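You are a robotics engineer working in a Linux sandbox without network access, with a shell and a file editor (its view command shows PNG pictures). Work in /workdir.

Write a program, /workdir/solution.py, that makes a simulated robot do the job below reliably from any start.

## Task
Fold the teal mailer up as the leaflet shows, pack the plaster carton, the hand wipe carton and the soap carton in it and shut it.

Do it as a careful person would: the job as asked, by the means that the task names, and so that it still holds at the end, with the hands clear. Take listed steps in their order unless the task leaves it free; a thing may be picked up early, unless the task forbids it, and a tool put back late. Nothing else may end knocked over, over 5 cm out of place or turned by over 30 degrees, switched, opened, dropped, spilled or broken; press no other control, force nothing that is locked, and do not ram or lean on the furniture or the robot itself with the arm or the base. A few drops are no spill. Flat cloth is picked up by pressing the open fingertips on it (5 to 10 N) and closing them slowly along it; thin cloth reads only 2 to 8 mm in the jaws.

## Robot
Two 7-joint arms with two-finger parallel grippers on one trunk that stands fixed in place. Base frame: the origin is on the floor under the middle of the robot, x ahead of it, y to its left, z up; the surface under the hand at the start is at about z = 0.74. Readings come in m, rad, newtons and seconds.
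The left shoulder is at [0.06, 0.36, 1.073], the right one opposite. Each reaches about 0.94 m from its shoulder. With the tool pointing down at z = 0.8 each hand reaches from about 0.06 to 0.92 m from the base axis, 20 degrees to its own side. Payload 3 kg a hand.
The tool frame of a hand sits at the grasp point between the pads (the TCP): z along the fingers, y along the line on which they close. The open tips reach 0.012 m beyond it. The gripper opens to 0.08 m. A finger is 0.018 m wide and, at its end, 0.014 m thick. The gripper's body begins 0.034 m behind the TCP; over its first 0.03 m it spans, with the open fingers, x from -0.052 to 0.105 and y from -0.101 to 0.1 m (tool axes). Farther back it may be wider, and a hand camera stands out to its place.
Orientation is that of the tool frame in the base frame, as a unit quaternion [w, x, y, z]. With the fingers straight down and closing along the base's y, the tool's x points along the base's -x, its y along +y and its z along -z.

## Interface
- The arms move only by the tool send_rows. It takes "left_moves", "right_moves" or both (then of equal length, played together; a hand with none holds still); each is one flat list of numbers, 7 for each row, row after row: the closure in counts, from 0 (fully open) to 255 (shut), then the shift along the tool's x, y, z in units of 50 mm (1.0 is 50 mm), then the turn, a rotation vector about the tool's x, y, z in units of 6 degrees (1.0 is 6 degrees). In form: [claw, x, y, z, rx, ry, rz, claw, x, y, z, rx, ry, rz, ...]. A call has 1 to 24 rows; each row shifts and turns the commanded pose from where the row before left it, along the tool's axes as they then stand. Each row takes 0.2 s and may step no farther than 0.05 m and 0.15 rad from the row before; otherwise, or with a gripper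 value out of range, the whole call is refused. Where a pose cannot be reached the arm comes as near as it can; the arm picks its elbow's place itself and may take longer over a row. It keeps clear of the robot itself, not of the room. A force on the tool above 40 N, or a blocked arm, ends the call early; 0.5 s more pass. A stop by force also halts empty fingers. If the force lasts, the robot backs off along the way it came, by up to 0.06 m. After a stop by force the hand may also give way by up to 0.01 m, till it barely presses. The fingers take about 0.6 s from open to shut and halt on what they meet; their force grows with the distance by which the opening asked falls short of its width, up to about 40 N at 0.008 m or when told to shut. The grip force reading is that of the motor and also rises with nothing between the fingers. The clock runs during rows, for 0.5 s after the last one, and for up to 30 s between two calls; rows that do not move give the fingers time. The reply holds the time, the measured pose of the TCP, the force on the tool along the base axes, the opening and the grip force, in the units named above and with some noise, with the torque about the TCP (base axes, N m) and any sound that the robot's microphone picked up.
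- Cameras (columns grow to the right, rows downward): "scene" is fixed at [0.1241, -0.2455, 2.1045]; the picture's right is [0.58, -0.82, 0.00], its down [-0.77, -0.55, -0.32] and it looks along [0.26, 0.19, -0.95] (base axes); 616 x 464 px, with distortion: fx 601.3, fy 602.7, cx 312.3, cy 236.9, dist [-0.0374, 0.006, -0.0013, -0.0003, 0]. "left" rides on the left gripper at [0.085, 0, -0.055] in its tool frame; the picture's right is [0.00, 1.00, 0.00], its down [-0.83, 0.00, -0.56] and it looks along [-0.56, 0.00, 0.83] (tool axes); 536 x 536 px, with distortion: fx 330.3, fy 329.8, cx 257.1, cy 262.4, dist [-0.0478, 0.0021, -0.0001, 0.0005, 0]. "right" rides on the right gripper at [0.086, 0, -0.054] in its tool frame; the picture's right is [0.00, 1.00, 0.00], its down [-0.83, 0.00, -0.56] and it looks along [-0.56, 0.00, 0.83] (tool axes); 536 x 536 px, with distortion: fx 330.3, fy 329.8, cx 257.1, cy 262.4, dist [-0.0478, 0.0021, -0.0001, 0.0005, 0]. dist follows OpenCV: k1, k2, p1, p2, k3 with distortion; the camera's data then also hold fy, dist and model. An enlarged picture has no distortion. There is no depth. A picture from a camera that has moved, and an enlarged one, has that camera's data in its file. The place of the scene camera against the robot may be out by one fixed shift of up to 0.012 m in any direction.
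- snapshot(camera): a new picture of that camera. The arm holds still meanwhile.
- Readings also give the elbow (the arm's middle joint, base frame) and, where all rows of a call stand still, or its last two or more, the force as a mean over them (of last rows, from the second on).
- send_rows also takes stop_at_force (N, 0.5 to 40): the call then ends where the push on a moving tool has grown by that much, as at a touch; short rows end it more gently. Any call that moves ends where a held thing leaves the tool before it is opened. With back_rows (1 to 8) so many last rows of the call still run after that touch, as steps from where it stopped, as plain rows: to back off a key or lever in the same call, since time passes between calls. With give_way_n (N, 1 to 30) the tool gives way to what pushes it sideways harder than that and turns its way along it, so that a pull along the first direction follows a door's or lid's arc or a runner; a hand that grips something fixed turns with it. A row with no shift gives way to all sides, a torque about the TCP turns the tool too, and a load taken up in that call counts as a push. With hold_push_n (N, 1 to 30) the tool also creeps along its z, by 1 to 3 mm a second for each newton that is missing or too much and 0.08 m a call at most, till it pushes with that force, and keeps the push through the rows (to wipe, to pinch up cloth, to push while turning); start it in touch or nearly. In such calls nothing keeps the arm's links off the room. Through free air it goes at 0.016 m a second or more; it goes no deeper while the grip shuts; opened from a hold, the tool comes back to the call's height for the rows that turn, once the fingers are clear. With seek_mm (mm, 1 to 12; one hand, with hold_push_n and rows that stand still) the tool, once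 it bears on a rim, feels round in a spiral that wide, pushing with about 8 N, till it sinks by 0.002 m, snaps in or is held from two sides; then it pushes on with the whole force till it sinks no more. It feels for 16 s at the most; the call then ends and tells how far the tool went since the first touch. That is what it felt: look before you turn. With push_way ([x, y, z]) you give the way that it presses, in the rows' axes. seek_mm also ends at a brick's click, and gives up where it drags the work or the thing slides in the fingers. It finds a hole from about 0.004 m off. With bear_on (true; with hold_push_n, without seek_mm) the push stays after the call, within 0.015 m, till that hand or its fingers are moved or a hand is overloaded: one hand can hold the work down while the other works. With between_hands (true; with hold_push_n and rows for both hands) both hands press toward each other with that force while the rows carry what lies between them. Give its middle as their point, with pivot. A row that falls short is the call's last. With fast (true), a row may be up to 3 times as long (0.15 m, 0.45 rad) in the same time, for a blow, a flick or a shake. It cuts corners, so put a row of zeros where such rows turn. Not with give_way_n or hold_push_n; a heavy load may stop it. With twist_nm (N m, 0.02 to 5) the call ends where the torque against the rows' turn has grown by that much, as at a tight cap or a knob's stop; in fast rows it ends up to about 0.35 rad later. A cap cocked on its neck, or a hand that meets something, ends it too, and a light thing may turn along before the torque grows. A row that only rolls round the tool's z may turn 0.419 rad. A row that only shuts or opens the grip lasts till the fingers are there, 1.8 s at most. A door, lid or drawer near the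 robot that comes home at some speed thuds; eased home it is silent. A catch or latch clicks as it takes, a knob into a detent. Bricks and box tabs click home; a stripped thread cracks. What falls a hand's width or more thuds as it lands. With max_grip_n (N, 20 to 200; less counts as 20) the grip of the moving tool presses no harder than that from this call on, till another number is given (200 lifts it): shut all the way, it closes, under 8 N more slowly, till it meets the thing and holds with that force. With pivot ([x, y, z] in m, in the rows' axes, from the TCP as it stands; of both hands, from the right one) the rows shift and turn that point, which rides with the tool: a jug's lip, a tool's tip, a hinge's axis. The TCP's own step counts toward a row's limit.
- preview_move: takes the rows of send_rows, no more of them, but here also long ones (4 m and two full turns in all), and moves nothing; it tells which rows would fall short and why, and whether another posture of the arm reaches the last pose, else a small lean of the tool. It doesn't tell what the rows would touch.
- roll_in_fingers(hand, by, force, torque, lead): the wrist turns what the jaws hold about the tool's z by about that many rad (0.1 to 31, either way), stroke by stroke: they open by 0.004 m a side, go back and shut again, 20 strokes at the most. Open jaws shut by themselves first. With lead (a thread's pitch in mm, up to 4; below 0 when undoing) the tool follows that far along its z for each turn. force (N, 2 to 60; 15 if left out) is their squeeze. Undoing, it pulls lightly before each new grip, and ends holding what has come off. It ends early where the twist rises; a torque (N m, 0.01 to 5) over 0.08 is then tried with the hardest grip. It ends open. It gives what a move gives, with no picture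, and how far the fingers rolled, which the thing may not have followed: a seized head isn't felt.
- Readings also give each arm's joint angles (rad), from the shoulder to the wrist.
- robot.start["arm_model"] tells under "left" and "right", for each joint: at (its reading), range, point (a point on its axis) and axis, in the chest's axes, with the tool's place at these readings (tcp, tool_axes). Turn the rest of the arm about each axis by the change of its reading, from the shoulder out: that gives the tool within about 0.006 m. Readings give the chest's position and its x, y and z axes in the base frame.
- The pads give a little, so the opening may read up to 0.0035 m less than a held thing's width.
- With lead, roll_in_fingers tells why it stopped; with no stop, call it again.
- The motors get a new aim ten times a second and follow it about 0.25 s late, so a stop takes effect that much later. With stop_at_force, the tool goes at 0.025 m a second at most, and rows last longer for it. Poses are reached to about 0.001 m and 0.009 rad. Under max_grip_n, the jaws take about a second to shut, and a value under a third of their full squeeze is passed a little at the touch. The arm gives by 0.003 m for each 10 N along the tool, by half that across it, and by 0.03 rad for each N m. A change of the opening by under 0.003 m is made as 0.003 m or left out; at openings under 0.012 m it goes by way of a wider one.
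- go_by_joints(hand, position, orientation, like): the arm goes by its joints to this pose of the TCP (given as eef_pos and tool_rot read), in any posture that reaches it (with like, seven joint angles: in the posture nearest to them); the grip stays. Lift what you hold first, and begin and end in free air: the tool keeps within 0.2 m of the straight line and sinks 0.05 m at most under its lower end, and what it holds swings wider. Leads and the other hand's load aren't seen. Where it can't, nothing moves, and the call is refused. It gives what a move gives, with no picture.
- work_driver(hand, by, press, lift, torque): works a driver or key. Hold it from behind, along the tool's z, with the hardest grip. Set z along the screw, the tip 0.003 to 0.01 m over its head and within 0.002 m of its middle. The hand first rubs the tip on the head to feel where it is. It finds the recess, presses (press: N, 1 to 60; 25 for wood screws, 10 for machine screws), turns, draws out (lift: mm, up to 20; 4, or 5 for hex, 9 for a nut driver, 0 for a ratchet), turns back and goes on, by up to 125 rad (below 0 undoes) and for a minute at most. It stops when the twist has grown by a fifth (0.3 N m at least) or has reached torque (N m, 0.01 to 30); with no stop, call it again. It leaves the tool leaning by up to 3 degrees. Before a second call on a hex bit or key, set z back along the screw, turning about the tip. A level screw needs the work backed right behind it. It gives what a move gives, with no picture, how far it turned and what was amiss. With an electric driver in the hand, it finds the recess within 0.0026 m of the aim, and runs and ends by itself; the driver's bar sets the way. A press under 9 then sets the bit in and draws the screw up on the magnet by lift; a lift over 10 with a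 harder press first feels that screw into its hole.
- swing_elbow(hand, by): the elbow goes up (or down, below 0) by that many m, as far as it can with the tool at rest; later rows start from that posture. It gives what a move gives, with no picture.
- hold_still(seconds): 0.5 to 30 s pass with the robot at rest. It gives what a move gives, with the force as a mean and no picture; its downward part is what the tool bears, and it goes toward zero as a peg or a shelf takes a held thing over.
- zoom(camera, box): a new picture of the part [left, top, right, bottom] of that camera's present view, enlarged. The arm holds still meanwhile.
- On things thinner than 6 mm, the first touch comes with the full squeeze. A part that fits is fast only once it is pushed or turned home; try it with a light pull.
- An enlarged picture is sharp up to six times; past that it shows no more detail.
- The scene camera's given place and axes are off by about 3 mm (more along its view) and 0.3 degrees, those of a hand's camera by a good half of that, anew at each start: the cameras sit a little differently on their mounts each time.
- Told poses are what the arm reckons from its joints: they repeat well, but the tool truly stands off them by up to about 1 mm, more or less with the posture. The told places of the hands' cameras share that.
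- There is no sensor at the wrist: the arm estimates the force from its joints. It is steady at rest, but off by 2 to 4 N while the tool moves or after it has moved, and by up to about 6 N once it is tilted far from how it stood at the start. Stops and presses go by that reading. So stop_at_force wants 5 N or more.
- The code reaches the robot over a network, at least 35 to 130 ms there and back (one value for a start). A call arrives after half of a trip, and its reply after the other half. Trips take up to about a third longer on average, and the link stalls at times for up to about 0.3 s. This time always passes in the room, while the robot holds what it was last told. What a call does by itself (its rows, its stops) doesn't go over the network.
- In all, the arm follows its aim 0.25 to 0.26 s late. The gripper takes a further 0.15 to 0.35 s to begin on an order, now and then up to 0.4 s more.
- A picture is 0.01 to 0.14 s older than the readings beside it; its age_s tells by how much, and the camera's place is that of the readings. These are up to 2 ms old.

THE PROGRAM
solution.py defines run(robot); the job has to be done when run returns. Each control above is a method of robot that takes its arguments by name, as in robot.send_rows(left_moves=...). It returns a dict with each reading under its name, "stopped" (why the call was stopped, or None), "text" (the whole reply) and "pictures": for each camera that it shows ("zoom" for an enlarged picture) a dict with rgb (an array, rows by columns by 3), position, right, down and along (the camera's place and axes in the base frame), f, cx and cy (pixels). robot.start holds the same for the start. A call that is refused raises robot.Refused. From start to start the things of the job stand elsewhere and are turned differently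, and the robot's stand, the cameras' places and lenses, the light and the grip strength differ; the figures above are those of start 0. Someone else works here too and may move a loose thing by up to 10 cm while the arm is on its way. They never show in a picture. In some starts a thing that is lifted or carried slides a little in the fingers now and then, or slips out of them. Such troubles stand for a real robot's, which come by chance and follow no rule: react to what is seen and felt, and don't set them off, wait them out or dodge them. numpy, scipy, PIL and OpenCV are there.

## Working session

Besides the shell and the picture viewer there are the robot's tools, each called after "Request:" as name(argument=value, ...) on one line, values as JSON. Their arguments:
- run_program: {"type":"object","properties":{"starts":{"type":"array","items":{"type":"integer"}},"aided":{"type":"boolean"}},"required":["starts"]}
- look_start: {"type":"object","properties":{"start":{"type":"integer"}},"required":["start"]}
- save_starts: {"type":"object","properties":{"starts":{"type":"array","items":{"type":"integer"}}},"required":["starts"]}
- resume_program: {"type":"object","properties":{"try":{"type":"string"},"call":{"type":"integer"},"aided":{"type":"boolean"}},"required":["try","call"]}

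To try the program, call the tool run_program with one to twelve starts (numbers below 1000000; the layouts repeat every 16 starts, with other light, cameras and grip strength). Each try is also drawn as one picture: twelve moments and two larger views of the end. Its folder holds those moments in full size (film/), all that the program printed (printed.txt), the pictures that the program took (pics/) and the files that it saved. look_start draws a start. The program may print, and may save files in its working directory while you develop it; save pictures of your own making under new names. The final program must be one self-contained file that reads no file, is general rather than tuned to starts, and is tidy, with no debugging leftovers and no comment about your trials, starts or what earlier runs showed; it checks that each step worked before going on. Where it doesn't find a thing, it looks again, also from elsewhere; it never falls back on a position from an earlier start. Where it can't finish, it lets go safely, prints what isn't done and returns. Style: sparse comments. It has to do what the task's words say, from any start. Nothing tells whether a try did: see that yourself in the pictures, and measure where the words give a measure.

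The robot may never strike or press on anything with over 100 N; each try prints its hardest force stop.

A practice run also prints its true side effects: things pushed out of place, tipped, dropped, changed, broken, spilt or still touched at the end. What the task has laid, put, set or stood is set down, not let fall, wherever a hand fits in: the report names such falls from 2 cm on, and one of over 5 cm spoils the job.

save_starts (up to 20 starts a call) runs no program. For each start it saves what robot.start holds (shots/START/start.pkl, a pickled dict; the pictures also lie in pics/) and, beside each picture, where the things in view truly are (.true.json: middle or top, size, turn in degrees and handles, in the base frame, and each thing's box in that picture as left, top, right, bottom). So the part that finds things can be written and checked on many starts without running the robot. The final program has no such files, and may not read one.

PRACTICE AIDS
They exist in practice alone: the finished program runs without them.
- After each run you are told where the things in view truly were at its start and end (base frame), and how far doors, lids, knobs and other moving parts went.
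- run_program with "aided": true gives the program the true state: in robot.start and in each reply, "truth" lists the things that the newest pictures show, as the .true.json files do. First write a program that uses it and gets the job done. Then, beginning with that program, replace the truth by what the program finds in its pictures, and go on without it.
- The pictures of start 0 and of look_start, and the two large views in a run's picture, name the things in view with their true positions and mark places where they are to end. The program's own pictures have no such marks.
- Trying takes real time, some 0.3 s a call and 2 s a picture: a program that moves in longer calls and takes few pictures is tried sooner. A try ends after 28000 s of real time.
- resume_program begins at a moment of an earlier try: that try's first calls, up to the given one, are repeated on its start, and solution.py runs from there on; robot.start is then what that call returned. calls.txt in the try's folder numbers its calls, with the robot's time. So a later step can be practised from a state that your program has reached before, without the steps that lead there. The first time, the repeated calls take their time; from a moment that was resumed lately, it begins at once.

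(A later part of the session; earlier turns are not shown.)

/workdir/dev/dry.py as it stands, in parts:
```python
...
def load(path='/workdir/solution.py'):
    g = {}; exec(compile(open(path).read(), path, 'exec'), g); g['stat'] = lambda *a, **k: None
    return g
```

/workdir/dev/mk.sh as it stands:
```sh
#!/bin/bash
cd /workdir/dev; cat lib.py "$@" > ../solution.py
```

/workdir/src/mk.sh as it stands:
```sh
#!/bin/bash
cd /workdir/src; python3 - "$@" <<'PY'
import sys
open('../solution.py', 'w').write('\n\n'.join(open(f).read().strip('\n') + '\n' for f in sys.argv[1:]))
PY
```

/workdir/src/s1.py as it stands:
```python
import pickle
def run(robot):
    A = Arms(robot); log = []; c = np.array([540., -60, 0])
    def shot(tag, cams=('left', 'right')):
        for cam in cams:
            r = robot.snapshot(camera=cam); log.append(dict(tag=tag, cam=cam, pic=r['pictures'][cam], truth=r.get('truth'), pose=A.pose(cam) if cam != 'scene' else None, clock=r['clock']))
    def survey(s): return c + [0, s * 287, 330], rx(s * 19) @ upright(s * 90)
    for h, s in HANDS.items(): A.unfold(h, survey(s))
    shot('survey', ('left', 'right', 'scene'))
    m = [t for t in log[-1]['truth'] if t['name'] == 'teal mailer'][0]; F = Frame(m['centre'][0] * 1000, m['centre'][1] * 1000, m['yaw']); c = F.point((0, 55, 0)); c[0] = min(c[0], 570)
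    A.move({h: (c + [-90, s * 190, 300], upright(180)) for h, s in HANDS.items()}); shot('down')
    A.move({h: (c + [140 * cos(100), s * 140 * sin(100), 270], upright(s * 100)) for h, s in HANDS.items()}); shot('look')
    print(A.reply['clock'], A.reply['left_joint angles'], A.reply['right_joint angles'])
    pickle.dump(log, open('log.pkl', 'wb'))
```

```bash
cd /workdir && cat dev/geo.py dev/rect.py dev/arm.py dev/dry.py dev/lay.py; ls shots/0 shots/0/pics; cat shots/0/pics/000_scene.true.json | head -c 3500
```

```text
"""Offline clearance model (mailer frame, mm)."""
import numpy as np
from lib import rx, ry, rz, tool, sd, cd
from PIL import Image, ImageDraw
def hand_boxes(o):
    B = {}
    for s in (1, -1):
        B['tip%+d' % s] = ((-9, 9), sorted((s * o / 2, s * (o / 2 + 14))), (-12, 12.3))
        B['fing%+d' % s] = ((-10.5, 10.5), sorted((s * o / 2, s * (o / 2 + 24.5))), (-37, -20))
        B['mid%+d' % s] = ((-10, 10), sorted((s * o / 2, s * (o / 2 + 18))), (-20, -12))
    B['palm'] = ((-21, 21), (-102, 102), (-50, -36))
    B['body'] = ((-31, 31), (-102, 102), (-110, -50))
    B['box'] = ((-52, -31), (-16, 16), (-87, -48))
    B['cam'] = ((31, 105), (-22, 22), (-90, -52))
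    B['wrist'] = ((-44, 44), (-44, 44), (-230, -110))
    return B
def mk(lims, R, p):
    L = np.array(lims, float); return (np.array(p) + R @ L.mean(1), R, (L[:, 1] - L[:, 0]) / 2)
def hand(pose, o=0):
    p, R = pose; return {n: mk(l, R, p) for n, l in hand_boxes(o).items()}
def card(**a):
    g = lambda k: a.get(k, 0); P = {}; Z = (-1.5, 1.5); I = np.eye(3); o = np.array([0, 0, 1.5])
    P['floor'] = mk(((-100, 100), (-58.5, 58.5), Z), I, o)
    for nm, s in (('F', -1), ('B', 1)):
        R = rx(s * g(nm)); p = o + [0, s * 59, 0]
        P[nm] = mk(((-97, 97), sorted((0, s * 58.5)), Z), R, p)
        for e, t in (('l', -1), ('r', 1)):
            n = e + nm.lower() + 'e'; Q = R @ ry(-t * g(n)); q = p + R @ [t * 97.3, 0, 0]
            P[n] = mk((sorted((0, t * 33)), sorted((s * 3.5, s * 56)), Z), Q, q); P[n + '2'] = mk((sorted((t * 33, t * 55)), sorted((s * 3.5, s * 46)), Z), Q, q)
        if s == 1:
            p = p + R @ [0, 58, 0]; R = R @ rx(g('Lid')); P['Lid'] = mk(((-89.5, 89.5), (0, 114.6), Z), R, p)
            P['T'] = mk(((-86, 86), (0, 52), Z), R @ rx(g('T')), p + R @ [0, 114.6, 0])
            for e, t in (('lw', -1), ('rw', 1)):
                Q = R @ ry(-t * g(e)); q = p + R @ [t * 89.5, 0, 0]
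                P[e] = mk((sorted((0, t * 25)), (15, 104), Z), Q, q); P[e + '2'] = mk((sorted((t * 25, t * 50)), (38, 95), Z), Q, q)
    for e, t in (('l', -1), ('r', 1)):
        p = o + [t * 100.7, 0, 0]; R = I
        for n, L, w in (('o', 58, 61), ('t', 6.9, 59), ('i', 57.5, 56)):
            R = R @ ry(-t * g(e + n)); P[e + n] = mk((sorted((0, t * L)), (-w, w), Z), R, p); p = p + R @ [t * L, 0, 0]
    return P
def sep(a, b):
    (c1, R1, h1), (c2, R2, h2) = a, b
    A = np.vstack([R1.T, R2.T, np.cross(R1.T[:, None], R2.T[None]).reshape(9, 3)]); n = np.linalg.norm(A, axis=1); A = A[n > 1e-6] / n[n > 1e-6, None]
    return np.max(abs(A @ (c2 - c1)) - abs(A @ R1) @ h1 - abs(A @ R2) @ h2)
def near(A, B, lim=8):
    r = sorted((sep(a, b), m, n) for m, a in A.items() for n, b in B.items())
    return ' '.join('%s/%s %.0f' % (m, n, d) for d, m, n in [x for x in r if x[0] < lim][:6] or r[:1])
TABLE = {'table': mk(((-900, 900), (-900, 900), (-50, 0)), np.eye(3), (0, 0, 0))}
def T(x, y, z, zdir=(0, 0, -1), xh=(0, -1, 0)): return np.array([x, y, z], float), tool(zdir, xh)
def draw(groups, out, scale=1.1):
    im = Image.new('RGB', (1500, 520), 'white'); d = ImageDraw.Draw(im)
    for k, (i, j, cy) in enumerate(((0, 2, 450), (1, 2, 450), (0, 1, 300))):
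        for G, col in zip(groups, ('teal', 'red', 'blue', 'orange')):
            for c, R, h in G.values():
                V = np.array([[x, y, z] for x in (-1, 1) for y in (-1, 1) for z in (-1, 1)]); W = c + (V * h) @ R.T
                for a in range(8):
                    for b in range(a):
                        if abs(V[a] - V[b]).sum() == 2: d.line([(250 + 500 * k + scale * W[n][i], cy - scale * W[n][j]) for n in (a, b)], fill=col)
    im.save(out)
import json, numpy as np, cv2
from PIL import Image, ImageDraw
def load(path):
    c = json.load(open(path + '.json')); c['rgb'] = np.array(Image.open(path + '.png').convert('RGB')); return c
def project(c, P):
    d = np.asarray(P) - np.array(c['position'])
    z = d @ np.array(c['along']); x = d @ np.array(c['right']) / z; y = d @ np.array(c['down']) / z
    if 'dist' in c and c['dist'] is not None:
        k1, k2, p1, p2, k3 = c['dist']; r2 = x * x + y * y; f = 1 + k1 * r2 + k2 * r2 ** 2 + k3 * r2 ** 3
        x, y = x * f + 2 * p1 * x * y + p2 * (r2 + 2 * x * x), y * f + p1 * (r2 + 2 * y * y) + 2 * p2 * x * y
    return np.stack([c['cx'] + c['f'] * x, c['cy'] + c.get('fy', c['f']) * y], -1)
def rect(c, o, u, v, ur, vr, s, grid=10):
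    a = np.arange(ur[0], ur[1], 1 / s); b = np.arange(vr[1], vr[0], -1 / s)
    P = np.array(o) + (a[None, :, None] * np.array(u) + b[:, None, None] * np.array(v)) / 1000
    uv = project(c, P).astype(np.float32)
    im = Image.fromarray(cv2.remap(c['rgb'], uv[..., 0], uv[..., 1], cv2.INTER_CUBIC))
    if grid:
        d = ImageDraw.Draw(im, 'RGBA')
        for t in range(int(np.ceil(ur[0] / grid)) * grid, int(ur[1]), grid):
            d.line([((t - ur[0]) * s, 0), ((t - ur[0]) * s, im.height)], fill=(255, 0, 0, 70))
            if t % (2 * grid) == 0: d.text(((t - ur[0]) * s + 1, 0), str(t), fill=(255, 0, 0))
        for t in range(int(np.ceil(vr[0] / grid)) * grid, int(vr[1]), grid):
            d.line([(0, (vr[1] - t) * s), (im.width, (vr[1] - t) * s)], fill=(255, 0, 0, 70))
            if t % (2 * grid) == 0: d.text((0, (vr[1] - t) * s), str(t), fill=(255, 0, 0))
    return im
import pickle, numpy as np
from scipy.spatial.transform import Rotation as Rot
from dry import fk
M = pickle.load(open('/workdir/shots/13/start.pkl', 'rb'))['arm_model']
M['right']['range'][6] = [-2.07694, 3.64774]
SG = {'left': 1, 'right': -1}
def swivel(h, P):
    S, E, W = P[0], P[3], P[4]; n = (W - S) / np.linalg.norm(W - S); up = np.array([0, 0, 1.]) - n * n[2]; up /= np.linalg.norm(up)
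    return np.arctan2((E - S) @ np.cross(up, n) * SG[h], (E - S) @ up)
def ik(h, p, R, sw, q=None):
    q = np.array([-0.9, 0.6, 1.5, 2.2, -0.5, 1.0, 0.0]) if q is None else q.copy()
    def err(q):
        x, Q, P, A = fk(M[h], q); return np.r_[p - x, Rot.from_matrix(R @ Q.T).as_rotvec() * 0.3, (np.radians(sw) - swivel(h, P)) * 0.2], x, P, A
    for i in range(60):
        e, x, P, A = err(q)
        if np.linalg.norm(e) < 2e-4: break
        js = [(e[6] - err(q + 1e-4 * np.eye(7)[k])[0][6]) / 1e-4 for k in range(7)]
        J = np.vstack([np.cross(A, x - P).T, A.T * 0.3, js]); d = J.T @ np.linalg.solve(J @ J.T + 2e-4 * np.eye(7), e); q = q + d * min(1, 0.4 / abs(d).max())
    lo, hi = np.array(M[h]['range']).T; q[6] = (q[6] - (lo[6] + hi[6]) / 2 + np.pi) % (2 * np.pi) - np.pi + (lo[6] + hi[6]) / 2
    return q, np.linalg.norm(e), np.minimum(q - lo, hi - q)
def caps(h, q):
    x, Q, P, A = fk(M[h], q); E, W = P[3], P[4]; f = A[4] * np.sign(A[4] @ (W - E)); n = -SG[h] * A[5]; z = Q[:, 2]
    return {'upper': (P[0], P[2], .065), 'elbow': (E - .06 * A[3], E + .06 * A[3], .06), 'fore': (W - .38 * f, W - .22 * f, .06), 'brk': (W - .18 * f + .065 * n, W + .085 * n, .04), 'w6': (W - .01 * n, W + .085 * n, .048), 'w7': (x - .26 * z, x - .12 * z, .048)}
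def segd(a, b, c, d):
    t = np.linspace(0, 1, 12)[:, None]; return np.linalg.norm((a + t * (b - a))[:, None] - (c + t * (d - c))[None], axis=2).min()
def gap(ql, qr):
    return min((round(1000 * (segd(a[0], a[1], b[0], b[1]) - a[2] - b[2])), m, n) for m, a in caps('left', ql).items() for n, b in caps('right', qr).items())
"""Dry run: follows commands, reports hand/hand, hand/table, body/card clearances and joint limits."""
import pickle, sys, numpy as np
sys.path.insert(0, '/workdir/dev')
from scipy.spatial.transform import Rotation as Rot
import geo
from lib import quat, toq
def fk(M, q):
    R = np.eye(3); t = np.zeros(3); P = []; A = []
    for p, a, d in zip(M['point'], M['axis'], q - np.array(M['at'])):
        p = np.array(p); a = np.array(a); P.append(R @ p + t); A.append(R @ a)
        Q = Rot.from_rotvec(a * d).as_matrix(); t = R @ (p - Q @ p) + t; R = R @ Q
    return R @ M['tcp'] + t + [0, 0, 1.073], R @ np.array(M['tool_axes']).T, np.array(P) + [0, 0, 1.073], np.array(A)
def ik(M, q, p, R):
    lo, hi = np.array(M['range']).T
    for i in range(40):
        x, Q, P, A = fk(M, q); e = np.r_[p - x, Rot.from_matrix(R @ Q.T).as_rotvec() * 0.3]
        if np.linalg.norm(e) < 3e-4: break
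        J = np.vstack([np.cross(A, x - P).T, A.T * 0.3]); w = np.clip(np.minimum(q - lo, hi - q) / 0.3, 0.05, 1)
        q = np.clip(q + w * (J.T @ np.linalg.solve(J * w @ J.T + 1e-4 * np.eye(6), e)), lo, hi)
    return q, np.linalg.norm(e)
class Fake:
    def __init__(s, n=13):
        s.start = pickle.load(open('/workdir/shots/%d/start.pkl' % n, 'rb')); s.d = {k: v for k, v in s.start.items() if k != 'pictures'}; s.d['text'] = ''
        s.P = {h: (np.array(s.d[h + '_eef_pos']), quat(s.d[h + '_tool_rot'])) for h in ('left', 'right')}
        s.q = {h: np.array(s.d[h + '_joint angles']) for h in s.P}; s.F = None; s.card = {}; s.mute = False; s.ik = False
    def put(s, h, p, R):
        s.P[h] = p, R; s.d[h + '_eef_pos'] = p; s.d[h + '_tool_rot'] = toq(R)
    def send_rows(s, left_moves=None, right_moves=None, **kw):
        rows = {h: np.reshape(m, (-1, 7)) for h, m in (('left', left_moves), ('right', right_moves)) if m is not None}; bad = {}
        def note(k, v, i):
            if k not in bad or v < bad[k][0]: bad[k] = (v, i)
        for i in range(len(next(iter(rows.values())))):
            for h, r in rows.items():
                p, R = s.P[h]; assert np.linalg.norm(r[i, 1:4]) <= 1.0001 and np.linalg.norm(r[i, 4:]) * np.radians(6) <= 0.1501
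                s.put(h, p + R @ r[i, 1:4] * 0.05, R @ Rot.from_rotvec(r[i, 4:] * np.radians(6)).as_matrix()); s.d[h + '_opening'] = 0.08 * (1 - r[i, 0] / 255)
                p, R = s.P[h]; pen = max(0, 0.7425 - (p[2] + 0.0123 * R[2, 2] - 0.009 * abs(R[2, 0]) - (0.014 + s.d[h + '_opening'] / 2) * abs(R[2, 1])))
                s.d[h + '_eef_pos'] = p + [0, 0, pen]; s.d[h + '_contact_force'] = [0, 0, 2800 * pen]
                if not s.ik: continue
                M = s.start['arm_model'][h]; s.q[h], e = ik(M, s.q[h], *s.P[h]); lo, hi = np.array(M['range']).T; m = np.minimum(s.q[h] - lo, hi - s.q[h])
                if e > 0.002: note(h + ' IK', -e * 1000, i)
                if m.min() < 0.12: note('%s j%d' % (h, m.argmin() + 1), m.min(), i)
            s.d['clock'] += 0.2
            if s.mute: continue
            o = s.F.o if s.F else np.array([0, 0, 0.74]); FR = s.F.R if s.F else np.eye(3)
            H = {h: geo.hand(((s.d[h + '_eef_pos'] - o) @ FR * 1000, FR.T @ R), s.d[h + '_opening'] * 1000) for h, (p, R) in s.P.items()}
            if np.linalg.norm(s.P['left'][0] - s.P['right'][0]) < 0.33:
                for m, a in H['left'].items():
                    for n, c in H['right'].items():
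                        if np.linalg.norm(a[0] - c[0]) < np.linalg.norm(a[2]) + np.linalg.norm(c[2]) + 6 and (d := geo.sep(a, c)) < 6: note('L%s/R%s' % (m, n), d, i)
            C = geo.card(**s.card) if s.F else {}
            for h in rows:
                for m, a in H[h].items():
                    if m[:3] in ('tip', 'mid', 'fin'): continue
                    if (d := a[0][2] - abs(a[1][2]) @ a[2]) < 4: note(h[0] + m + '/table', d, i)
                    for n, c in C.items():
                        if np.linalg.norm(a[0] - c[0]) < np.linalg.norm(a[2]) + np.linalg.norm(c[2]) + 4 and (d := geo.sep(a, c)) < 3: note(h[0] + m + '/' + n, d, i)
        s.d['clock'] += 0.5
        if bad:
            f = sys._getframe(1)
            while f.f_code.co_name in ('send', 'go', 'press', 'up', 'ease'): f = f.f_back
            print('t%.0f %s:%d' % (s.d['clock'], f.f_code.co_name, f.f_lineno), ' '.join('%s=%.1f@%d' % (k, *v) for k, v in sorted(bad.items(), key=lambda x: x[1][0])[:5]))
        return dict(s.d)
    def snapshot(s, camera): return dict(s.d, pictures=s.start['pictures'])
    def hold_still(s, seconds): return dict(s.d)
def load(path='/workdir/solution.py'):
    g = {}; exec(compile(open(path).read(), path, 'exec'), g); g['stat'] = lambda *a, **k: None
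    return g
from rect import *
im = Image.new('RGB', (4 * 440, 4 * 280))
for s in range(16):
    c = load(f'../shots/{s}/pics/000_scene')
    t = rect(c, (0, 0, 0.74), (0, -1, 0), (1, 0, 0), (-550, 550), (250, 950), 0.4, 0); d = ImageDraw.Draw(t, 'RGBA')
    for y in range(-500, 600, 100): d.line([((y + 550) * .4, 0), ((y + 550) * .4, 280)], fill=(255, 0, 0, 150 if y == 0 else 50))
    for x in range(300, 1000, 100): d.line([(0, (950 - x) * .4), (440, (950 - x) * .4)], fill=(255, 0, 0, 150 if x == 500 else 50))
    d.text((2, 2), str(s), fill=(255, 0, 0)); im.paste(t, (s % 4 * 440, s // 4 * 280))
im.save('../tmp/lay.png')
shots/0:
pics
start.pkl

shots/0/pics:
000_left.json
000_left.png
000_left.true.json
000_right.json
000_right.png
000_right.true.json
000_scene.json
000_scene.png
000_scene.true.json
{"time_s": 0.0, "things": [{"name": "teal mailer", "centre": [0.519, -0.082, 0.741], "size": [0.201, 0.118, 0.003], "yaw": 75.0, "tilt": 0, "foot_top_z": [0.74, 0.743], "box": [304, 204, 397, 299]}, {"name": "plaster carton", "centre": [0.383, -0.421, 0.748], "size": [0.09, 0.046, 0.017], "yaw": 111.0, "tilt": 0, "foot_top_z": [0.74, 0.757], "box": [422, 369, 464, 400]}, {"name": "teal mailer inside", "top": [0.515, -0.081, 0.743], "size": [0.157, 0.091], "yaw": 75.0}, {"name": "hand wipe carton", "centre": [0.496, -0.496, 0.748], "size": [0.085, 0.048, 0.017], "yaw": 161.0, "tilt": 0, "foot_top_z": [0.74, 0.757]}, {"name": "soap carton", "centre": [0.415, 0.149, 0.748], "size": [0.072, 0.044, 0.017], "yaw": 72.0, "tilt": 0, "foot_top_z": [0.74, 0.757], "box": [240, 219, 261, 247]}, {"name": "teal mailer left inner wall", "centre": [0.467, -0.269, 0.741], "handles": [[0.462, -0.289, 0.741]], "moves": "turns", "axis": [-0.96, 0.27, 0.0], "pivot": [0.475, -0.242, 0.741], "now":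 0.0, "shut_open": [90.0, 0.0], "box": [378, 290, 418, 338]}, {"name": "teal mailer left wall top", "centre": [0.476, -0.238, 0.741], "moves": "turns", "axis": [-0.96, 0.27, 0.0], "pivot": [0.477, -0.235, 0.741], "now": 0.0, "shut_open": [90.0, 0.0], "box": [377, 287, 415, 320]}, {"name": "teal mailer right lid wing", "centre": [0.379, 0.072, 0.741], "handles": [[0.373, 0.094, 0.741]], "moves": "turns", "axis": [0.96, -0.27, 0.0], "pivot": [0.376, 0.05, 0.741], "now": 0.0, "shut_open": [90.0, 0.0], "box": [244, 248, 286, 280]}, {"name": "teal mailer right back ear", "centre": [0.469, 0.06, 0.741], "handles": [[0.478, 0.079, 0.741]], "moves": "turns", "axis": [0.96, -0.27, 0.0], "pivot": [0.46, 0.036, 0.741], "now": 0.0, "shut_open": [90.0, 0.0], "box": [277, 222, 303, 249]}, {"name": "teal mailer left outer wall", "centre": [0.484, -0.207, 0.741], "moves": "turns", "axis": [-0.96, 0.27, 0.0], "pivot": [0.492, -0.179, 0.741], "now": -0.0, "shut_open": [90.0, 0.0], "box": [359, 268, 414, 319]}, {"name": "teal mailer lid", "centre": [0.351, -0.035, 0.741], "moves": "turns", "axis": [0.27, 0.96, 0.0], "pivot": [0.406, -0.051, 0.741], "now": -0.0, "shut_open": [90.0, 0.0], "box": [248, 252, 336, 342]}, {"name": "teal mailer back wall", "centre": [0.434, -0.058, 0.741], "moves": "turns", "axis": [0.27, 0.96, 0.0], "pivot": [0.462, -0.066, 0.741], "now": -0.0, "shut_open": [90.0, 0.0], "box": [285, 235, 357, 314]}, {"name": "teal mailer left front ear", "centre": [0.57, -0.224, 0.741], "handles": [[0.56, -0.243, 0.741]], "moves": "turns", "axis": [-0.96, 0.27, 0.0], "pivot": [0.579, -0.2, 0.741], "now": -0.0, "shut_open": [90.0, 0.0], "box": [397, 252, 425, 282]}, {"name": "teal mailer left back ear", "centre": [0.403, -0.178, 0.741], "handles": [[0.401, -0.199, 0.741]], "moves":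 "turns", "axis": [-0.96, 0.27, 0.0], "pivot": [0.408, -0.152, 0.741], "now": 0.0, "shut_open": [90.0, 0.0], "box": [339, 299, 372, 327]}, {"name": "teal mailer right outer wall", "centre": [0.554, 0.043, 0.741], "moves": "turns", "axis": [0.96, -0.27, 0.0], "pivot": [0.546, 0.015, 0.741], "now": -0.0, "shut_open": [90.0, 0.0], "box": [298, 187, 342, 234]}, {"name": "teal mailer tuck flap", "centre": [0.271, -0.013, 0.741], "handles": [[0.254, -0.009, 0.741]], "moves": "turns", "axis": [0.27, 0.96, 0.0], "pivot": [0.296, -0.02, 0.741], "now": -0.0, "shut_open": [90.0, 0.0], "box": [235, 284, 296, 351]}]}
```

```bash
cd /workdir && sed -i "s/, clock=r\['clock'\]//" src/s1.py && src/mk.sh a_base.py s1.py
```

```text
(no output)
```

Request:
run_program(starts=[0,3,6,10,15], aided=true)

```text
start 0: the program ran to its end; ended at 14 s after 11 calls; force stops 0; side effects: none; picture: runs/070_start0/film.png
truly, at the start (base frame, m): teal mailer middle [0.519, -0.082, 0.741], turned 75.0 degrees; plaster carton middle [0.383, -0.421, 0.748], turned 111.0 degrees; teal mailer inside top [0.515, -0.081, 0.743], turned 75.0 degrees; hand wipe carton middle [0.496, -0.496, 0.748], turned 161.0 degrees; soap carton middle [0.415, 0.149, 0.748], turned 72.0 degrees; teal mailer left inner wall middle [0.467, -0.269, 0.741], turned to 0.0 degrees (shut 90.0, open 0.0); teal mailer left wall top middle [0.476, -0.238, 0.741], turned to 0.0 degrees (shut 90.0, open 0.0); teal mailer right lid wing middle [0.379, 0.072, 0.741], turned to 0.0 degrees (shut 90.0, open 0.0); teal mailer right back ear middle [0.469, 0.06, 0.741], turned to 0.0 degrees (shut 90.0, open 0.0); teal mailer left outer wall middle [0.484, -0.207, 0.741], turned to -0.0 degrees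 (shut 90.0, open 0.0); teal mailer lid middle [0.351, -0.035, 0.741], turned to -0.0 degrees (shut 90.0, open 0.0); teal mailer back wall middle [0.434, -0.058, 0.741], turned to -0.0 degrees (shut 90.0, open 0.0); teal mailer left front ear middle [0.57, -0.224, 0.741], turned to -0.0 degrees (shut 90.0, open 0.0); teal mailer left back ear middle [0.403, -0.178, 0.741], turned to 0.0 degrees (shut 90.0, open 0.0); teal mailer right outer wall middle [0.554, 0.043, 0.741], turned to -0.0 degrees (shut 90.0, open 0.0); teal mailer tuck flap middle [0.271, -0.013, 0.741], turned to -0.0 degrees (shut 90.0, open 0.0)
truly, at the end (base frame, m): teal mailer middle [0.519, -0.082, 0.741], turned 75.0 degrees; plaster carton middle [0.383, -0.421, 0.748], turned 111.0 degrees; teal mailer inside top [0.515, -0.081, 0.743], turned 75.0 degrees; hand wipe carton middle [0.496, -0.496, 0.748], turned 161.0 degrees; soap carton middle [0.415, 0.149, 0.748], turned 72.0 degrees; teal mailer right back ear middle [0.469, 0.06, 0.741], turned to 0.0 degrees (shut 90.0, open 0.0); teal mailer left outer wall middle [0.484, -0.207, 0.741], turned to -0.0 degrees (shut 90.0, open 0.0); teal mailer left back ear middle [0.403, -0.178, 0.741], turned to 0.0 degrees (shut 90.0, open 0.0); teal mailer left wall top middle [0.476, -0.238, 0.741], turned to 0.0 degrees (shut 90.0, open 0.0); teal mailer right lid wing middle [0.379, 0.072, 0.741], turned to 0.0 degrees (shut 90.0, open 0.0); teal mailer left inner wall middle [0.467, -0.269, 0.741], turned to 0.0 degrees (shut 90.0, open 0.0); teal mailer right outer wall middle [0.554, 0.043, 0.741], turned to -0.0 degrees (shut 90.0, open 0.0); teal mailer right wall top middle [0.562, 0.075, 0.741], turned to 0.0 degrees (shut 90.0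, open 0.0); teal mailer back wall middle [0.434, -0.058, 0.741], turned to -0.0 degrees (shut 90.0, open 0.0); teal mailer left front ear middle [0.57, -0.224, 0.741], turned to -0.0 degrees (shut 90.0, open 0.0); teal mailer right inner wall middle [0.571, 0.105, 0.741], turned to 0.0 degrees (shut 90.0, open 0.0)
truly, parts that move: teal mailer left inner wall turns from 90 (shut) to 0 (open) degrees: 0 at the start, 0 to 0 on the way, 0 at the end; teal mailer left wall top turns from 90 (shut) to 0 (open) degrees: 0 at the start, 0 to 0 on the way, 0 at the end; teal mailer right lid wing turns from 90 (shut) to 0 (open) degrees: 0 at the start, 0 to 0 on the way, 0 at the end; teal mailer right back ear turns from 90 (shut) to 0 (open) degrees: 0 at the start, 0 to 0 on the way, 0 at the end; teal mailer left outer wall turns from 90 (shut) to 0 (open) degrees: -0 at the start, -0 to -0 on the way, -0 at the end; teal mailer lid turns from 90 (shut) to 0 (open) degrees: -0 at the start, -0 to -0 on the way, -0 at the end; teal mailer back wall turns from 90 (shut) to 0 (open) degrees: -0 at the start, -0 to -0 on the way, -0 at the end; teal mailer left front ear turns from 90 (shut) to 0 (open) degrees: -0 at the start, -0 to -0 on the way, -0 at the end
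14.2 [-0.977, 0.852, 1.782, 2.311, -0.888, 1.239, -0.103] [-1.401, 1.072, 1.934, 2.508, -0.993, 1.365, -0.26]

start 3: the program ran to its end; ended at 15 s after 11 calls; force stops 0; side effects: none; picture: runs/070_start3/film.png
truly, at the start (base frame, m): teal mailer middle [0.466, -0.084, 0.741], turned -95.0 degrees; plaster carton middle [0.374, -0.377, 0.748], turned -62.0 degrees; teal mailer inside top [0.47, -0.084, 0.743], turned -95.0 degrees; hand wipe carton middle [0.607, -0.408, 0.748], turned 44.0 degrees; soap carton middle [0.61, 0.153, 0.748], turned -102.0 degrees; teal mailer left outer wall middle [0.478, 0.046, 0.741], turned to -0.0 degrees (shut 90.0, open 0.0); teal mailer left wall top middle [0.481, 0.078, 0.741], turned to 0.0 degrees (shut 90.0, open 0.0); teal mailer left inner wall middle [0.484, 0.11, 0.741], turned to 0.0 degrees (shut 90.0, open 0.0); teal mailer left back ear middle [0.564, 0.031, 0.741], turned to 0.0 degrees (shut 90.0, open 0.0); teal mailer left front ear middle [0.391, 0.047, 0.741], turned to -0.0 degrees (shut 90.0, open 0.0); teal mailer back wall middle [0.554, -0.092, 0.741], turned to -0.0 degrees (shut 90.0, open 0.0); teal mailer front wall middle [0.379, -0.076, 0.741], turned to 0.0 degrees (shut 90.0, open 0.0); teal mailer left lid wing middle [0.651, 0.01, 0.741], turned to 0.0 degrees (shut 90.0, open 0.0); teal mailer lid middle [0.64, -0.1, 0.741], turned to -0.0 degrees (shut 90.0, open 0.0); teal mailer right inner wall middle [0.448, -0.277, 0.741], turned to 0.0 degrees (shut 90.0, open 0.0); teal mailer right outer wall middle [0.454, -0.213, 0.741], turned to -0.0 degrees (shut 90.0, open 0.0)
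truly, at the end (base frame, m): teal mailer middle [0.466, -0.084, 0.741], turned -95.0 degrees; plaster carton middle [0.374, -0.377, 0.748], turned -62.0 degrees; teal mailer inside top [0.47, -0.084, 0.743], turned -95.0 degrees; hand wipe carton middle [0.607, -0.408, 0.748], turned 44.0 degrees; soap carton middle [0.61, 0.153, 0.748], turned -102.0 degrees; teal mailer left outer wall middle [0.478, 0.046, 0.741], turned to -0.0 degrees (shut 90.0, open 0.0); teal mailer left wall top middle [0.481, 0.078, 0.741], turned to 0.0 degrees (shut 90.0, open 0.0); teal mailer right outer wall middle [0.454, -0.213, 0.741], turned to -0.0 degrees (shut 90.0, open 0.0); teal mailer right back ear middle [0.541, -0.215, 0.741], turned to 0.0 degrees (shut 90.0, open 0.0); teal mailer right wall top middle [0.451, -0.245, 0.741], turned to 0.0 degrees (shut 90.0, open 0.0); teal mailer left inner wall middle [0.484, 0.11, 0.741], turned to 0.0 degrees (shut 90.0, open 0.0); teal mailer left back ear middle [0.564, 0.031, 0.741], turned to 0.0 degrees (shut 90.0, open 0.0); teal mailer right inner wall middle [0.448, -0.277, 0.741], turned to 0.0 degrees (shut 90.0, open 0.0); teal mailer left front ear middle [0.391, 0.047, 0.741], turned to -0.0 degrees (shut 90.0, open 0.0); teal mailer right front ear middle [0.368, -0.199, 0.741], turned to -0.0 degrees (shut 90.0, open 0.0); teal mailer right lid wing middle [0.631, -0.21, 0.741], turned to 0.0 degrees (shut 90.0, open 0.0)
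truly, parts that move: teal mailer left outer wall turns from 90 (shut) to 0 (open) degrees: -0 at the start, -0 to -0 on the way, -0 at the end; teal mailer left wall top turns from 90 (shut) to 0 (open) degrees: 0 at the start, 0 to 0 on the way, 0 at the end; teal mailer left inner wall turns from 90 (shut) to 0 (open) degrees: 0 at the start, 0 to 0 on the way, 0 at the end; teal mailer left back ear turns from 90 (shut) to 0 (open) degrees: 0 at the start, 0 to 0 on the way, 0 at the end; teal mailer left front ear turns from 90 (shut) to 0 (open) degrees: -0 at the start, -0 to -0 on the way, -0 at the end; teal mailer back wall turns from 90 (shut) to 0 (open) degrees: -0 at the start, -0 to -0 on the way, -0 at the end; teal mailer front wall turns from 90 (shut) to 0 (open) degrees: 0 at the start, 0 to 0 on the way, 0 at the end; teal mailer left lid wing turns from 90 (shut) to 0 (open) degrees: 0 at the start, 0 to 0 on the way, 0 at the end
14.4 [-0.806, 0.846, 1.635, 2.128, -0.906, 1.255, -0.162] [-1.344, 1.047, 1.84, 2.365, -1.016, 1.375, -0.365]

start 6: the program ran to its end; ended at 14 s after 11 calls; force stops 0; side effects: none; picture: runs/070_start6/film.png
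truly, at the start (base frame, m): teal mailer middle [0.467, -0.154, 0.741], turned 28.0 degrees; plaster carton middle [0.4, -0.401, 0.748], turned 119.0 degrees; teal mailer inside top [0.465, -0.15, 0.743], turned 28.0 degrees; hand wipe carton middle [0.525, -0.401, 0.748], turned -84.0 degrees; soap carton middle [0.497, 0.302, 0.748], turned -145.0 degrees; teal mailer right inner wall middle [0.638, -0.061, 0.741], turned to 0.0 degrees (shut 90.0, open 0.0); teal mailer right back ear middle [0.534, -0.019, 0.741], turned to 0.0 degrees (shut 90.0, open 0.0); teal mailer right wall top middle [0.61, -0.076, 0.741], turned to 0.0 degrees (shut 90.0, open 0.0); teal mailer right outer wall middle [0.581, -0.092, 0.741], turned to -0.0 degrees (shut 90.0, open 0.0); teal mailer left front ear middle [0.4, -0.289, 0.741], turned to -0.0 degrees (shut 90.0, open 0.0); mailer leaflet middle [0.869, -0.056, 0.873], turned -91.0 degrees; teal mailer right lid wing middle [0.481, 0.053, 0.741], turned to 0.0 degrees (shut 90.0, open 0.0); teal mailer right front ear middle [0.617, -0.171, 0.741], turned to -0.0 degrees (shut 90.0, open 0.0); teal mailer front wall middle [0.509, -0.231, 0.741], turned to 0.0 degrees (shut 90.0, open 0.0); teal mailer left wall top middle [0.325, -0.231, 0.741], turned to 0.0 degrees (shut 90.0, open 0.0); teal mailer left outer wall middle [0.353, -0.216, 0.741], turned to -0.0 degrees (shut 90.0, open 0.0)
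truly, at the end (base frame, m): teal mailer middle [0.467, -0.154, 0.741], turned 28.0 degrees; plaster carton middle [0.4, -0.401, 0.748], turned 119.0 degrees; teal mailer inside top [0.465, -0.15, 0.743], turned 28.0 degrees; hand wipe carton middle [0.525, -0.401, 0.748], turned -84.0 degrees; soap carton middle [0.497, 0.302, 0.748], turned -145.0 degrees; teal mailer lid middle [0.384, 0.0, 0.741], turned to -0.0 degrees (shut 90.0, open 0.0); teal mailer left front ear middle [0.4, -0.289, 0.741], turned to -0.0 degrees (shut 90.0, open 0.0); teal mailer right lid wing middle [0.481, 0.053, 0.741], turned to 0.0 degrees (shut 90.0, open 0.0); teal mailer left outer wall middle [0.353, -0.216, 0.741], turned to -0.0 degrees (shut 90.0, open 0.0); teal mailer tuck flap middle [0.345, 0.072, 0.741], turned to -0.0 degrees (shut 90.0, open 0.0); teal mailer front wall middle [0.509, -0.231, 0.741], turned to 0.0 degrees (shut 90.0, open 0.0); teal mailer left wall top middle [0.325, -0.231, 0.741], turned to 0.0 degrees (shut 90.0, open 0.0); teal mailer back wall middle [0.425, -0.076, 0.741], turned to -0.0 degrees (shut 90.0, open 0.0); teal mailer left inner wall middle [0.297, -0.246, 0.741], turned to 0.0 degrees (shut 90.0, open 0.0); teal mailer right back ear middle [0.534, -0.019, 0.741], turned to 0.0 degrees (shut 90.0, open 0.0); teal mailer left back ear middle [0.317, -0.137, 0.741], turned to 0.0 degrees (shut 90.0, open 0.0)
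truly, parts that move: teal mailer right inner wall turns from 90 (shut) to 0 (open) degrees: 0 at the start, 0 to 0 on the way, 0 at the end; teal mailer right back ear turns from 90 (shut) to 0 (open) degrees: 0 at the start, 0 to 0 on the way, 0 at the end; teal mailer right wall top turns from 90 (shut) to 0 (open) degrees: 0 at the start, 0 to 0 on the way, 0 at the end; teal mailer right outer wall turns from 90 (shut) to 0 (open) degrees: -0 at the start, -0 to -0 on the way, -0 at the end; teal mailer left front ear turns from 90 (shut) to 0 (open) degrees: -0 at the start, -0 to -0 on the way, -0 at the end; teal mailer right lid wing turns from 90 (shut) to 0 (open) degrees: 0 at the start, 0 to 0 on the way, 0 at the end; teal mailer right front ear turns from 90 (shut) to 0 (open) degrees: -0 at the start, -0 to -0 on the way, -0 at the end; teal mailer front wall turns from 90 (shut) to 0 (open) degrees: 0 at the start, 0 to 0 on the way, 0 at the end
14.0 [-0.885, 0.792, 1.77, 2.304, -0.85, 1.196, -0.04] [-1.541, 1.175, 1.995, 2.601, -1.009, 1.436, -0.293]

start 10: the program ran to its end; ended at 14 s after 11 calls; force stops 0; side effects: none; picture: runs/070_start10/film.png
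truly, at the start (base frame, m): teal mailer middle [0.51, 0.03, 0.741], turned -59.0 degrees; plaster carton middle [0.722, -0.198, 0.748], turned -153.0 degrees; teal mailer inside top [0.514, 0.032, 0.743], turned -59.0 degrees; hand wipe carton middle [0.451, -0.237, 0.748], turned -57.0 degrees; soap carton middle [0.539, 0.354, 0.748], turned -158.0 degrees; teal mailer left lid wing middle [0.604, 0.215, 0.741], turned to 0.0 degrees (shut 90.0, open 0.0); teal mailer left back ear middle [0.521, 0.181, 0.741], turned to 0.0 degrees (shut 90.0, open 0.0); teal mailer lid middle [0.66, 0.12, 0.741], turned to -0.0 degrees (shut 90.0, open 0.0); teal mailer back wall middle [0.586, 0.075, 0.741], turned to -0.0 degrees (shut 90.0, open 0.0); teal mailer right inner wall middle [0.61, -0.137, 0.741], turned to 0.0 degrees (shut 90.0, open 0.0); teal mailer left outer wall middle [0.444, 0.142, 0.741], turned to -0.0 degrees (shut 90.0, open 0.0); teal mailer left wall top middle [0.427, 0.17, 0.741], turned to 0.0 degrees (shut 90.0, open 0.0); teal mailer left inner wall middle [0.411, 0.197, 0.741], turned to 0.0 degrees (shut 90.0, open 0.0); teal mailer tuck flap middle [0.731, 0.162, 0.741], turned to -0.0 degrees (shut 90.0, open 0.0); teal mailer right wall top middle [0.593, -0.109, 0.741], turned to 0.0 degrees (shut 90.0, open 0.0); teal mailer right front ear middle [0.499, -0.12, 0.741], turned to -0.0 degrees (shut 90.0, open 0.0)
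truly, at the end (base frame, m): teal mailer middle [0.51, 0.03, 0.741], turned -59.0 degrees; plaster carton middle [0.722, -0.198, 0.748], turned -153.0 degrees; teal mailer inside top [0.514, 0.032, 0.743], turned -59.0 degrees; hand wipe carton middle [0.451, -0.237, 0.748], turned -57.0 degrees; soap carton middle [0.539, 0.354, 0.748], turned -158.0 degrees; teal mailer left back ear middle [0.521, 0.181, 0.741], turned to 0.0 degrees (shut 90.0, open 0.0); teal mailer right outer wall middle [0.577, -0.081, 0.741], turned to -0.0 degrees (shut 90.0, open 0.0); teal mailer right front ear middle [0.499, -0.12, 0.741], turned to -0.0 degrees (shut 90.0, open 0.0); teal mailer right wall top middle [0.593, -0.109, 0.741], turned to 0.0 degrees (shut 90.0, open 0.0); teal mailer left lid wing middle [0.604, 0.215, 0.741], turned to 0.0 degrees (shut 90.0, open 0.0); teal mailer right inner wall middle [0.61, -0.137, 0.741], turned to 0.0 degrees (shut 90.0, open 0.0); teal mailer left outer wall middle [0.444, 0.142, 0.741], turned to -0.0 degrees (shut 90.0, open 0.0); teal mailer left wall top middle [0.427, 0.17, 0.741], turned to 0.0 degrees (shut 90.0, open 0.0); teal mailer front wall middle [0.435, -0.015, 0.741], turned to 0.0 degrees (shut 90.0, open 0.0); teal mailer left inner wall middle [0.411, 0.197, 0.741], turned to 0.0 degrees (shut 90.0, open 0.0); teal mailer right back ear middle [0.648, -0.031, 0.741], turned to 0.0 degrees (shut 90.0, open 0.0)
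truly, parts that move: teal mailer left lid wing turns from 90 (shut) to 0 (open) degrees: 0 at the start, 0 to 0 on the way, 0 at the end; teal mailer left back ear turns from 90 (shut) to 0 (open) degrees: 0 at the start, 0 to 0 on the way, 0 at the end; teal mailer lid turns from 90 (shut) to 0 (open) degrees: -0 at the start, -0 to -0 on the way, -0 at the end; teal mailer back wall turns from 90 (shut) to 0 (open) degrees: -0 at the start, -0 to -0 on the way, -0 at the end; teal mailer right inner wall turns from 90 (shut) to 0 (open) degrees: 0 at the start, 0 to 0 on the way, 0 at the end; teal mailer left outer wall turns from 90 (shut) to 0 (open) degrees: -0 at the start, -0 to -0 on the way, -0 at the end; teal mailer left wall top turns from 90 (shut) to 0 (open) degrees: 0 at the start, 0 to 0 on the way, 0 at the end; teal mailer left inner wall turns from 90 (shut) to 0 (open) degrees: 0 at the start, 0 to 0 on the way, 0 at the end
13.6 [-1.183, 0.983, 1.745, 2.231, -1.0, 1.346, -0.37] [-0.829, 0.909, 1.618, 2.066, -0.949, 1.312, -0.229]

start 15: the program ran to its end; ended at 14 s after 11 calls; force stops 0; side effects: none; picture: runs/070_start15/film.png
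truly, at the start (base frame, m): teal mailer middle [0.655, 0.027, 0.741], turned 85.0 degrees; plaster carton middle [0.376, -0.29, 0.748], turned -79.0 degrees; teal mailer inside top [0.651, 0.027, 0.743], turned 85.0 degrees; hand wipe carton middle [0.555, -0.274, 0.748], turned -132.0 degrees; soap carton middle [0.409, 0.231, 0.748], turned 110.0 degrees; teal mailer right back ear middle [0.58, 0.158, 0.741], turned to 0.0 degrees (shut 90.0, open 0.0); teal mailer right wall top middle [0.67, 0.188, 0.741], turned to 0.0 degrees (shut 90.0, open 0.0); teal mailer right outer wall middle [0.667, 0.156, 0.741], turned to -0.0 degrees (shut 90.0, open 0.0); teal mailer right inner wall middle [0.673, 0.22, 0.741], turned to 0.0 degrees (shut 90.0, open 0.0); teal mailer right lid wing middle [0.491, 0.153, 0.741], turned to 0.0 degrees (shut 90.0, open 0.0); teal mailer right front ear middle [0.753, 0.142, 0.741], turned to -0.0 degrees (shut 90.0, open 0.0); teal mailer back wall middle [0.568, 0.035, 0.741], turned to -0.0 degrees (shut 90.0, open 0.0); teal mailer lid middle [0.482, 0.043, 0.741], turned to -0.0 degrees (shut 90.0, open 0.0); teal mailer left inner wall middle [0.638, -0.167, 0.741], turned to 0.0 degrees (shut 90.0, open 0.0); teal mailer front wall middle [0.743, 0.019, 0.741], turned to 0.0 degrees (shut 90.0, open 0.0); teal mailer left wall top middle [0.641, -0.135, 0.741], turned to 0.0 degrees (shut 90.0, open 0.0)
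truly, at the end (base frame, m): teal mailer middle [0.655, 0.027, 0.741], turned 85.0 degrees; plaster carton middle [0.376, -0.29, 0.748], turned -79.0 degrees; teal mailer inside top [0.651, 0.027, 0.743], turned 85.0 degrees; hand wipe carton middle [0.555, -0.274, 0.748], turned -132.0 degrees; soap carton middle [0.409, 0.231, 0.748], turned 110.0 degrees; teal mailer left back ear middle [0.558, -0.088, 0.741], turned to 0.0 degrees (shut 90.0, open 0.0); teal mailer right back ear middle [0.58, 0.158, 0.741], turned to 0.0 degrees (shut 90.0, open 0.0); teal mailer right lid wing middle [0.491, 0.153, 0.741], turned to 0.0 degrees (shut 90.0, open 0.0); teal mailer left lid wing middle [0.47, -0.067, 0.741], turned to 0.0 degrees (shut 90.0, open 0.0); teal mailer left outer wall middle [0.644, -0.103, 0.741], turned to -0.0 degrees (shut 90.0, open 0.0); teal mailer left wall top middle [0.641, -0.135, 0.741], turned to 0.0 degrees (shut 90.0, open 0.0); teal mailer left inner wall middle [0.638, -0.167, 0.741], turned to 0.0 degrees (shut 90.0, open 0.0); teal mailer right outer wall middle [0.667, 0.156, 0.741], turned to -0.0 degrees (shut 90.0, open 0.0); teal mailer right wall top middle [0.67, 0.188, 0.741], turned to 0.0 degrees (shut 90.0, open 0.0); teal mailer back wall middle [0.568, 0.035, 0.741], turned to -0.0 degrees (shut 90.0, open 0.0); teal mailer right inner wall middle [0.673, 0.22, 0.741], turned to 0.0 degrees (shut 90.0, open 0.0)
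truly, parts that move: teal mailer right back ear turns from 90 (shut) to 0 (open) degrees: 0 at the start, 0 to 0 on the way, 0 at the end; teal mailer right wall top turns from 90 (shut) to 0 (open) degrees: 0 at the start, 0 to 0 on the way, 0 at the end; teal mailer right outer wall turns from 90 (shut) to 0 (open) degrees: -0 at the start, -0 to -0 on the way, -0 at the end; teal mailer right inner wall turns from 90 (shut) to 0 (open) degrees: 0 at the start, 0 to 0 on the way, 0 at the end; teal mailer right lid wing turns from 90 (shut) to 0 (open) degrees: 0 at the start, 0 to 0 on the way, 0 at the end; teal mailer right front ear turns from 90 (shut) to 0 (open) degrees: -0 at the start, -0 to -0 on the way, -0 at the end; teal mailer back wall turns from 90 (shut) to 0 (open) degrees: -0 at the start, -0 to -0 on the way, -0 at the end; teal mailer lid turns from 90 (shut) to 0 (open) degrees: -0 at the start, -0 to -0 on the way, -0 at the end
13.5 [-1.079, 0.962, 1.696, 2.161, -0.99, 1.339, -0.351] [-0.887, 0.932, 1.632, 2.07, -0.97, 1.326, -0.276]
```

```bash
cd /workdir; ls runs | tail -8
```

```text
069_start5
069_start6
069_start7
070_start0
070_start10
070_start15
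070_start3
070_start6
```

```bash
cd /workdir && ls runs/070_start0 && cat > dev/show.py <<'E'
import pickle, sys, numpy as np
from PIL import Image
def sheet(ims, out, cols=4, size=400):
    rows = (len(ims) + cols - 1) // cols; S = Image.new('RGB', (cols * size, rows * size))
    for i, a in enumerate(ims):
        im = Image.fromarray(a) if isinstance(a, np.ndarray) else a; im = im.copy(); im.thumbnail((size, size), Image.LANCZOS); S.paste(im, (i % cols * size, i // cols * size))
    S.save(out)
E
python3 -c "
import sys; sys.path.insert(0,'dev')
from show import *
ims=[]
for s in (0,3,6):
    L=pickle.load(open('runs/070_start%d/log.pkl'%s,'rb')); ims+=[l['pic']['rgb'] for l in L if l['cam']!='scene']
sheet(ims,'tmp/a.png',6,330)
print({k:(v if k!='rgb' else v.shape) for k,v in L[0]['pic'].items()})
"
```

```text
calls.txt
film
film.png
log.pkl
pics
printed.txt
solution.py
{'position': array([0.5411, 0.2903, 1.1484]), 'right': array([ 1.0e+00, -2.6e-03,  3.0e-04]), 'down': array([-0.0025, -0.9638,  0.2666]), 'along': array([-4.000e-04, -2.666e-01, -9.638e-01]), 'f': 330.3, 'cx': 257.1, 'cy': 262.4, 'fy': 329.8, 'dist': array([-0.0478,  0.0021, -0.0001,  0.0005,  0.    ]), 'model': 'radial', 'age_s': 0.042, 'rgb': (536, 536, 3)}
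```

View /workdir/tmp/a.png

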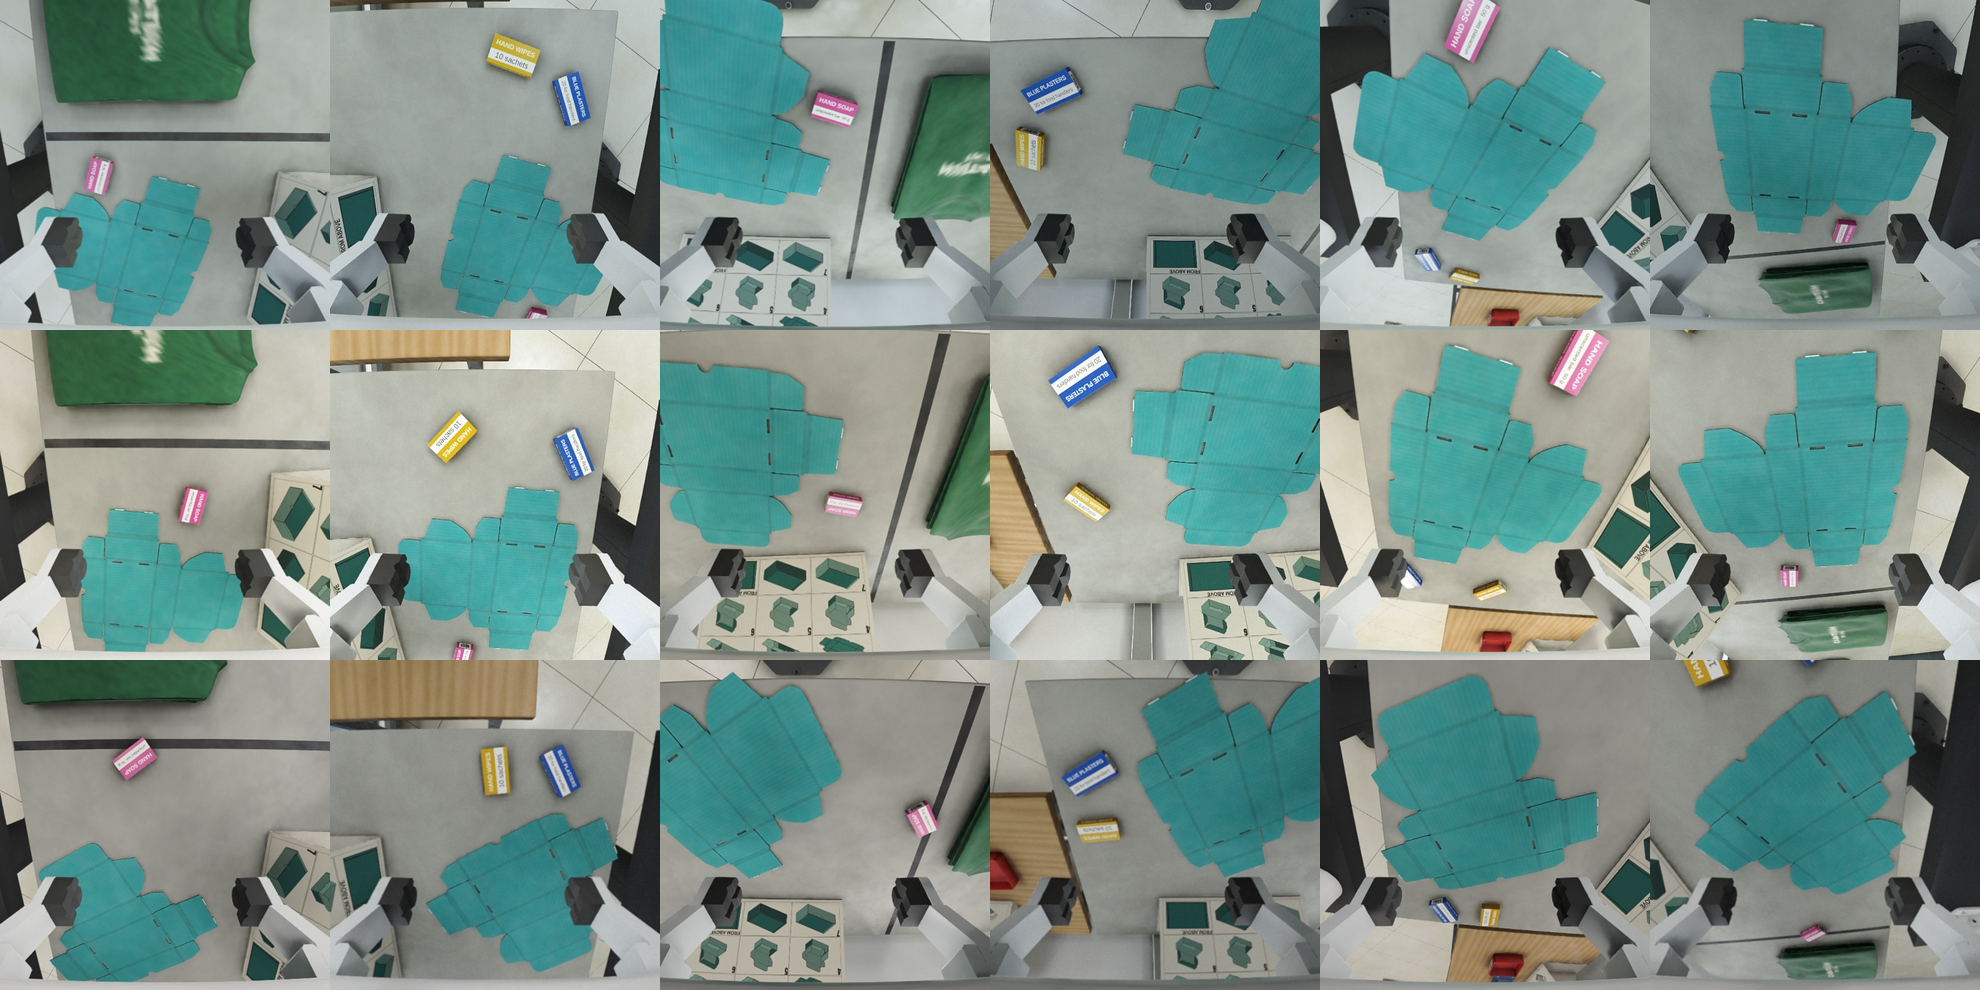

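```bash
cd /workdir && python3 -c "
import sys; sys.path.insert(0,'dev')
from show import *
L=pickle.load(open('runs/070_start3/log.pkl','rb')); M=pickle.load(open('runs/070_start6/log.pkl','rb'))
ims=[Image.fromarray(a['pic']['rgb']).resize((900,900),Image.BICUBIC) for a in (L[5],M[6])]
sheet(ims,'tmp/a.png',2,900)
for t in L[5]['truth'][:3]: print(t)
"
```

```text
{'name': 'teal mailer', 'centre': [0.466, -0.084, 0.741], 'size': [0.201, 0.118, 0.003], 'yaw': -95.0, 'tilt': 0, 'foot_top_z': [0.74, 0.743]}
{'name': 'plaster carton', 'centre': [0.374, -0.377, 0.748], 'size': [0.09, 0.046, 0.017], 'yaw': -62.0, 'tilt': 0, 'foot_top_z': [0.74, 0.757]}
{'name': 'teal mailer inside', 'top': [0.47, -0.084, 0.743], 'size': [0.157, 0.091], 'yaw': -95.0}
```

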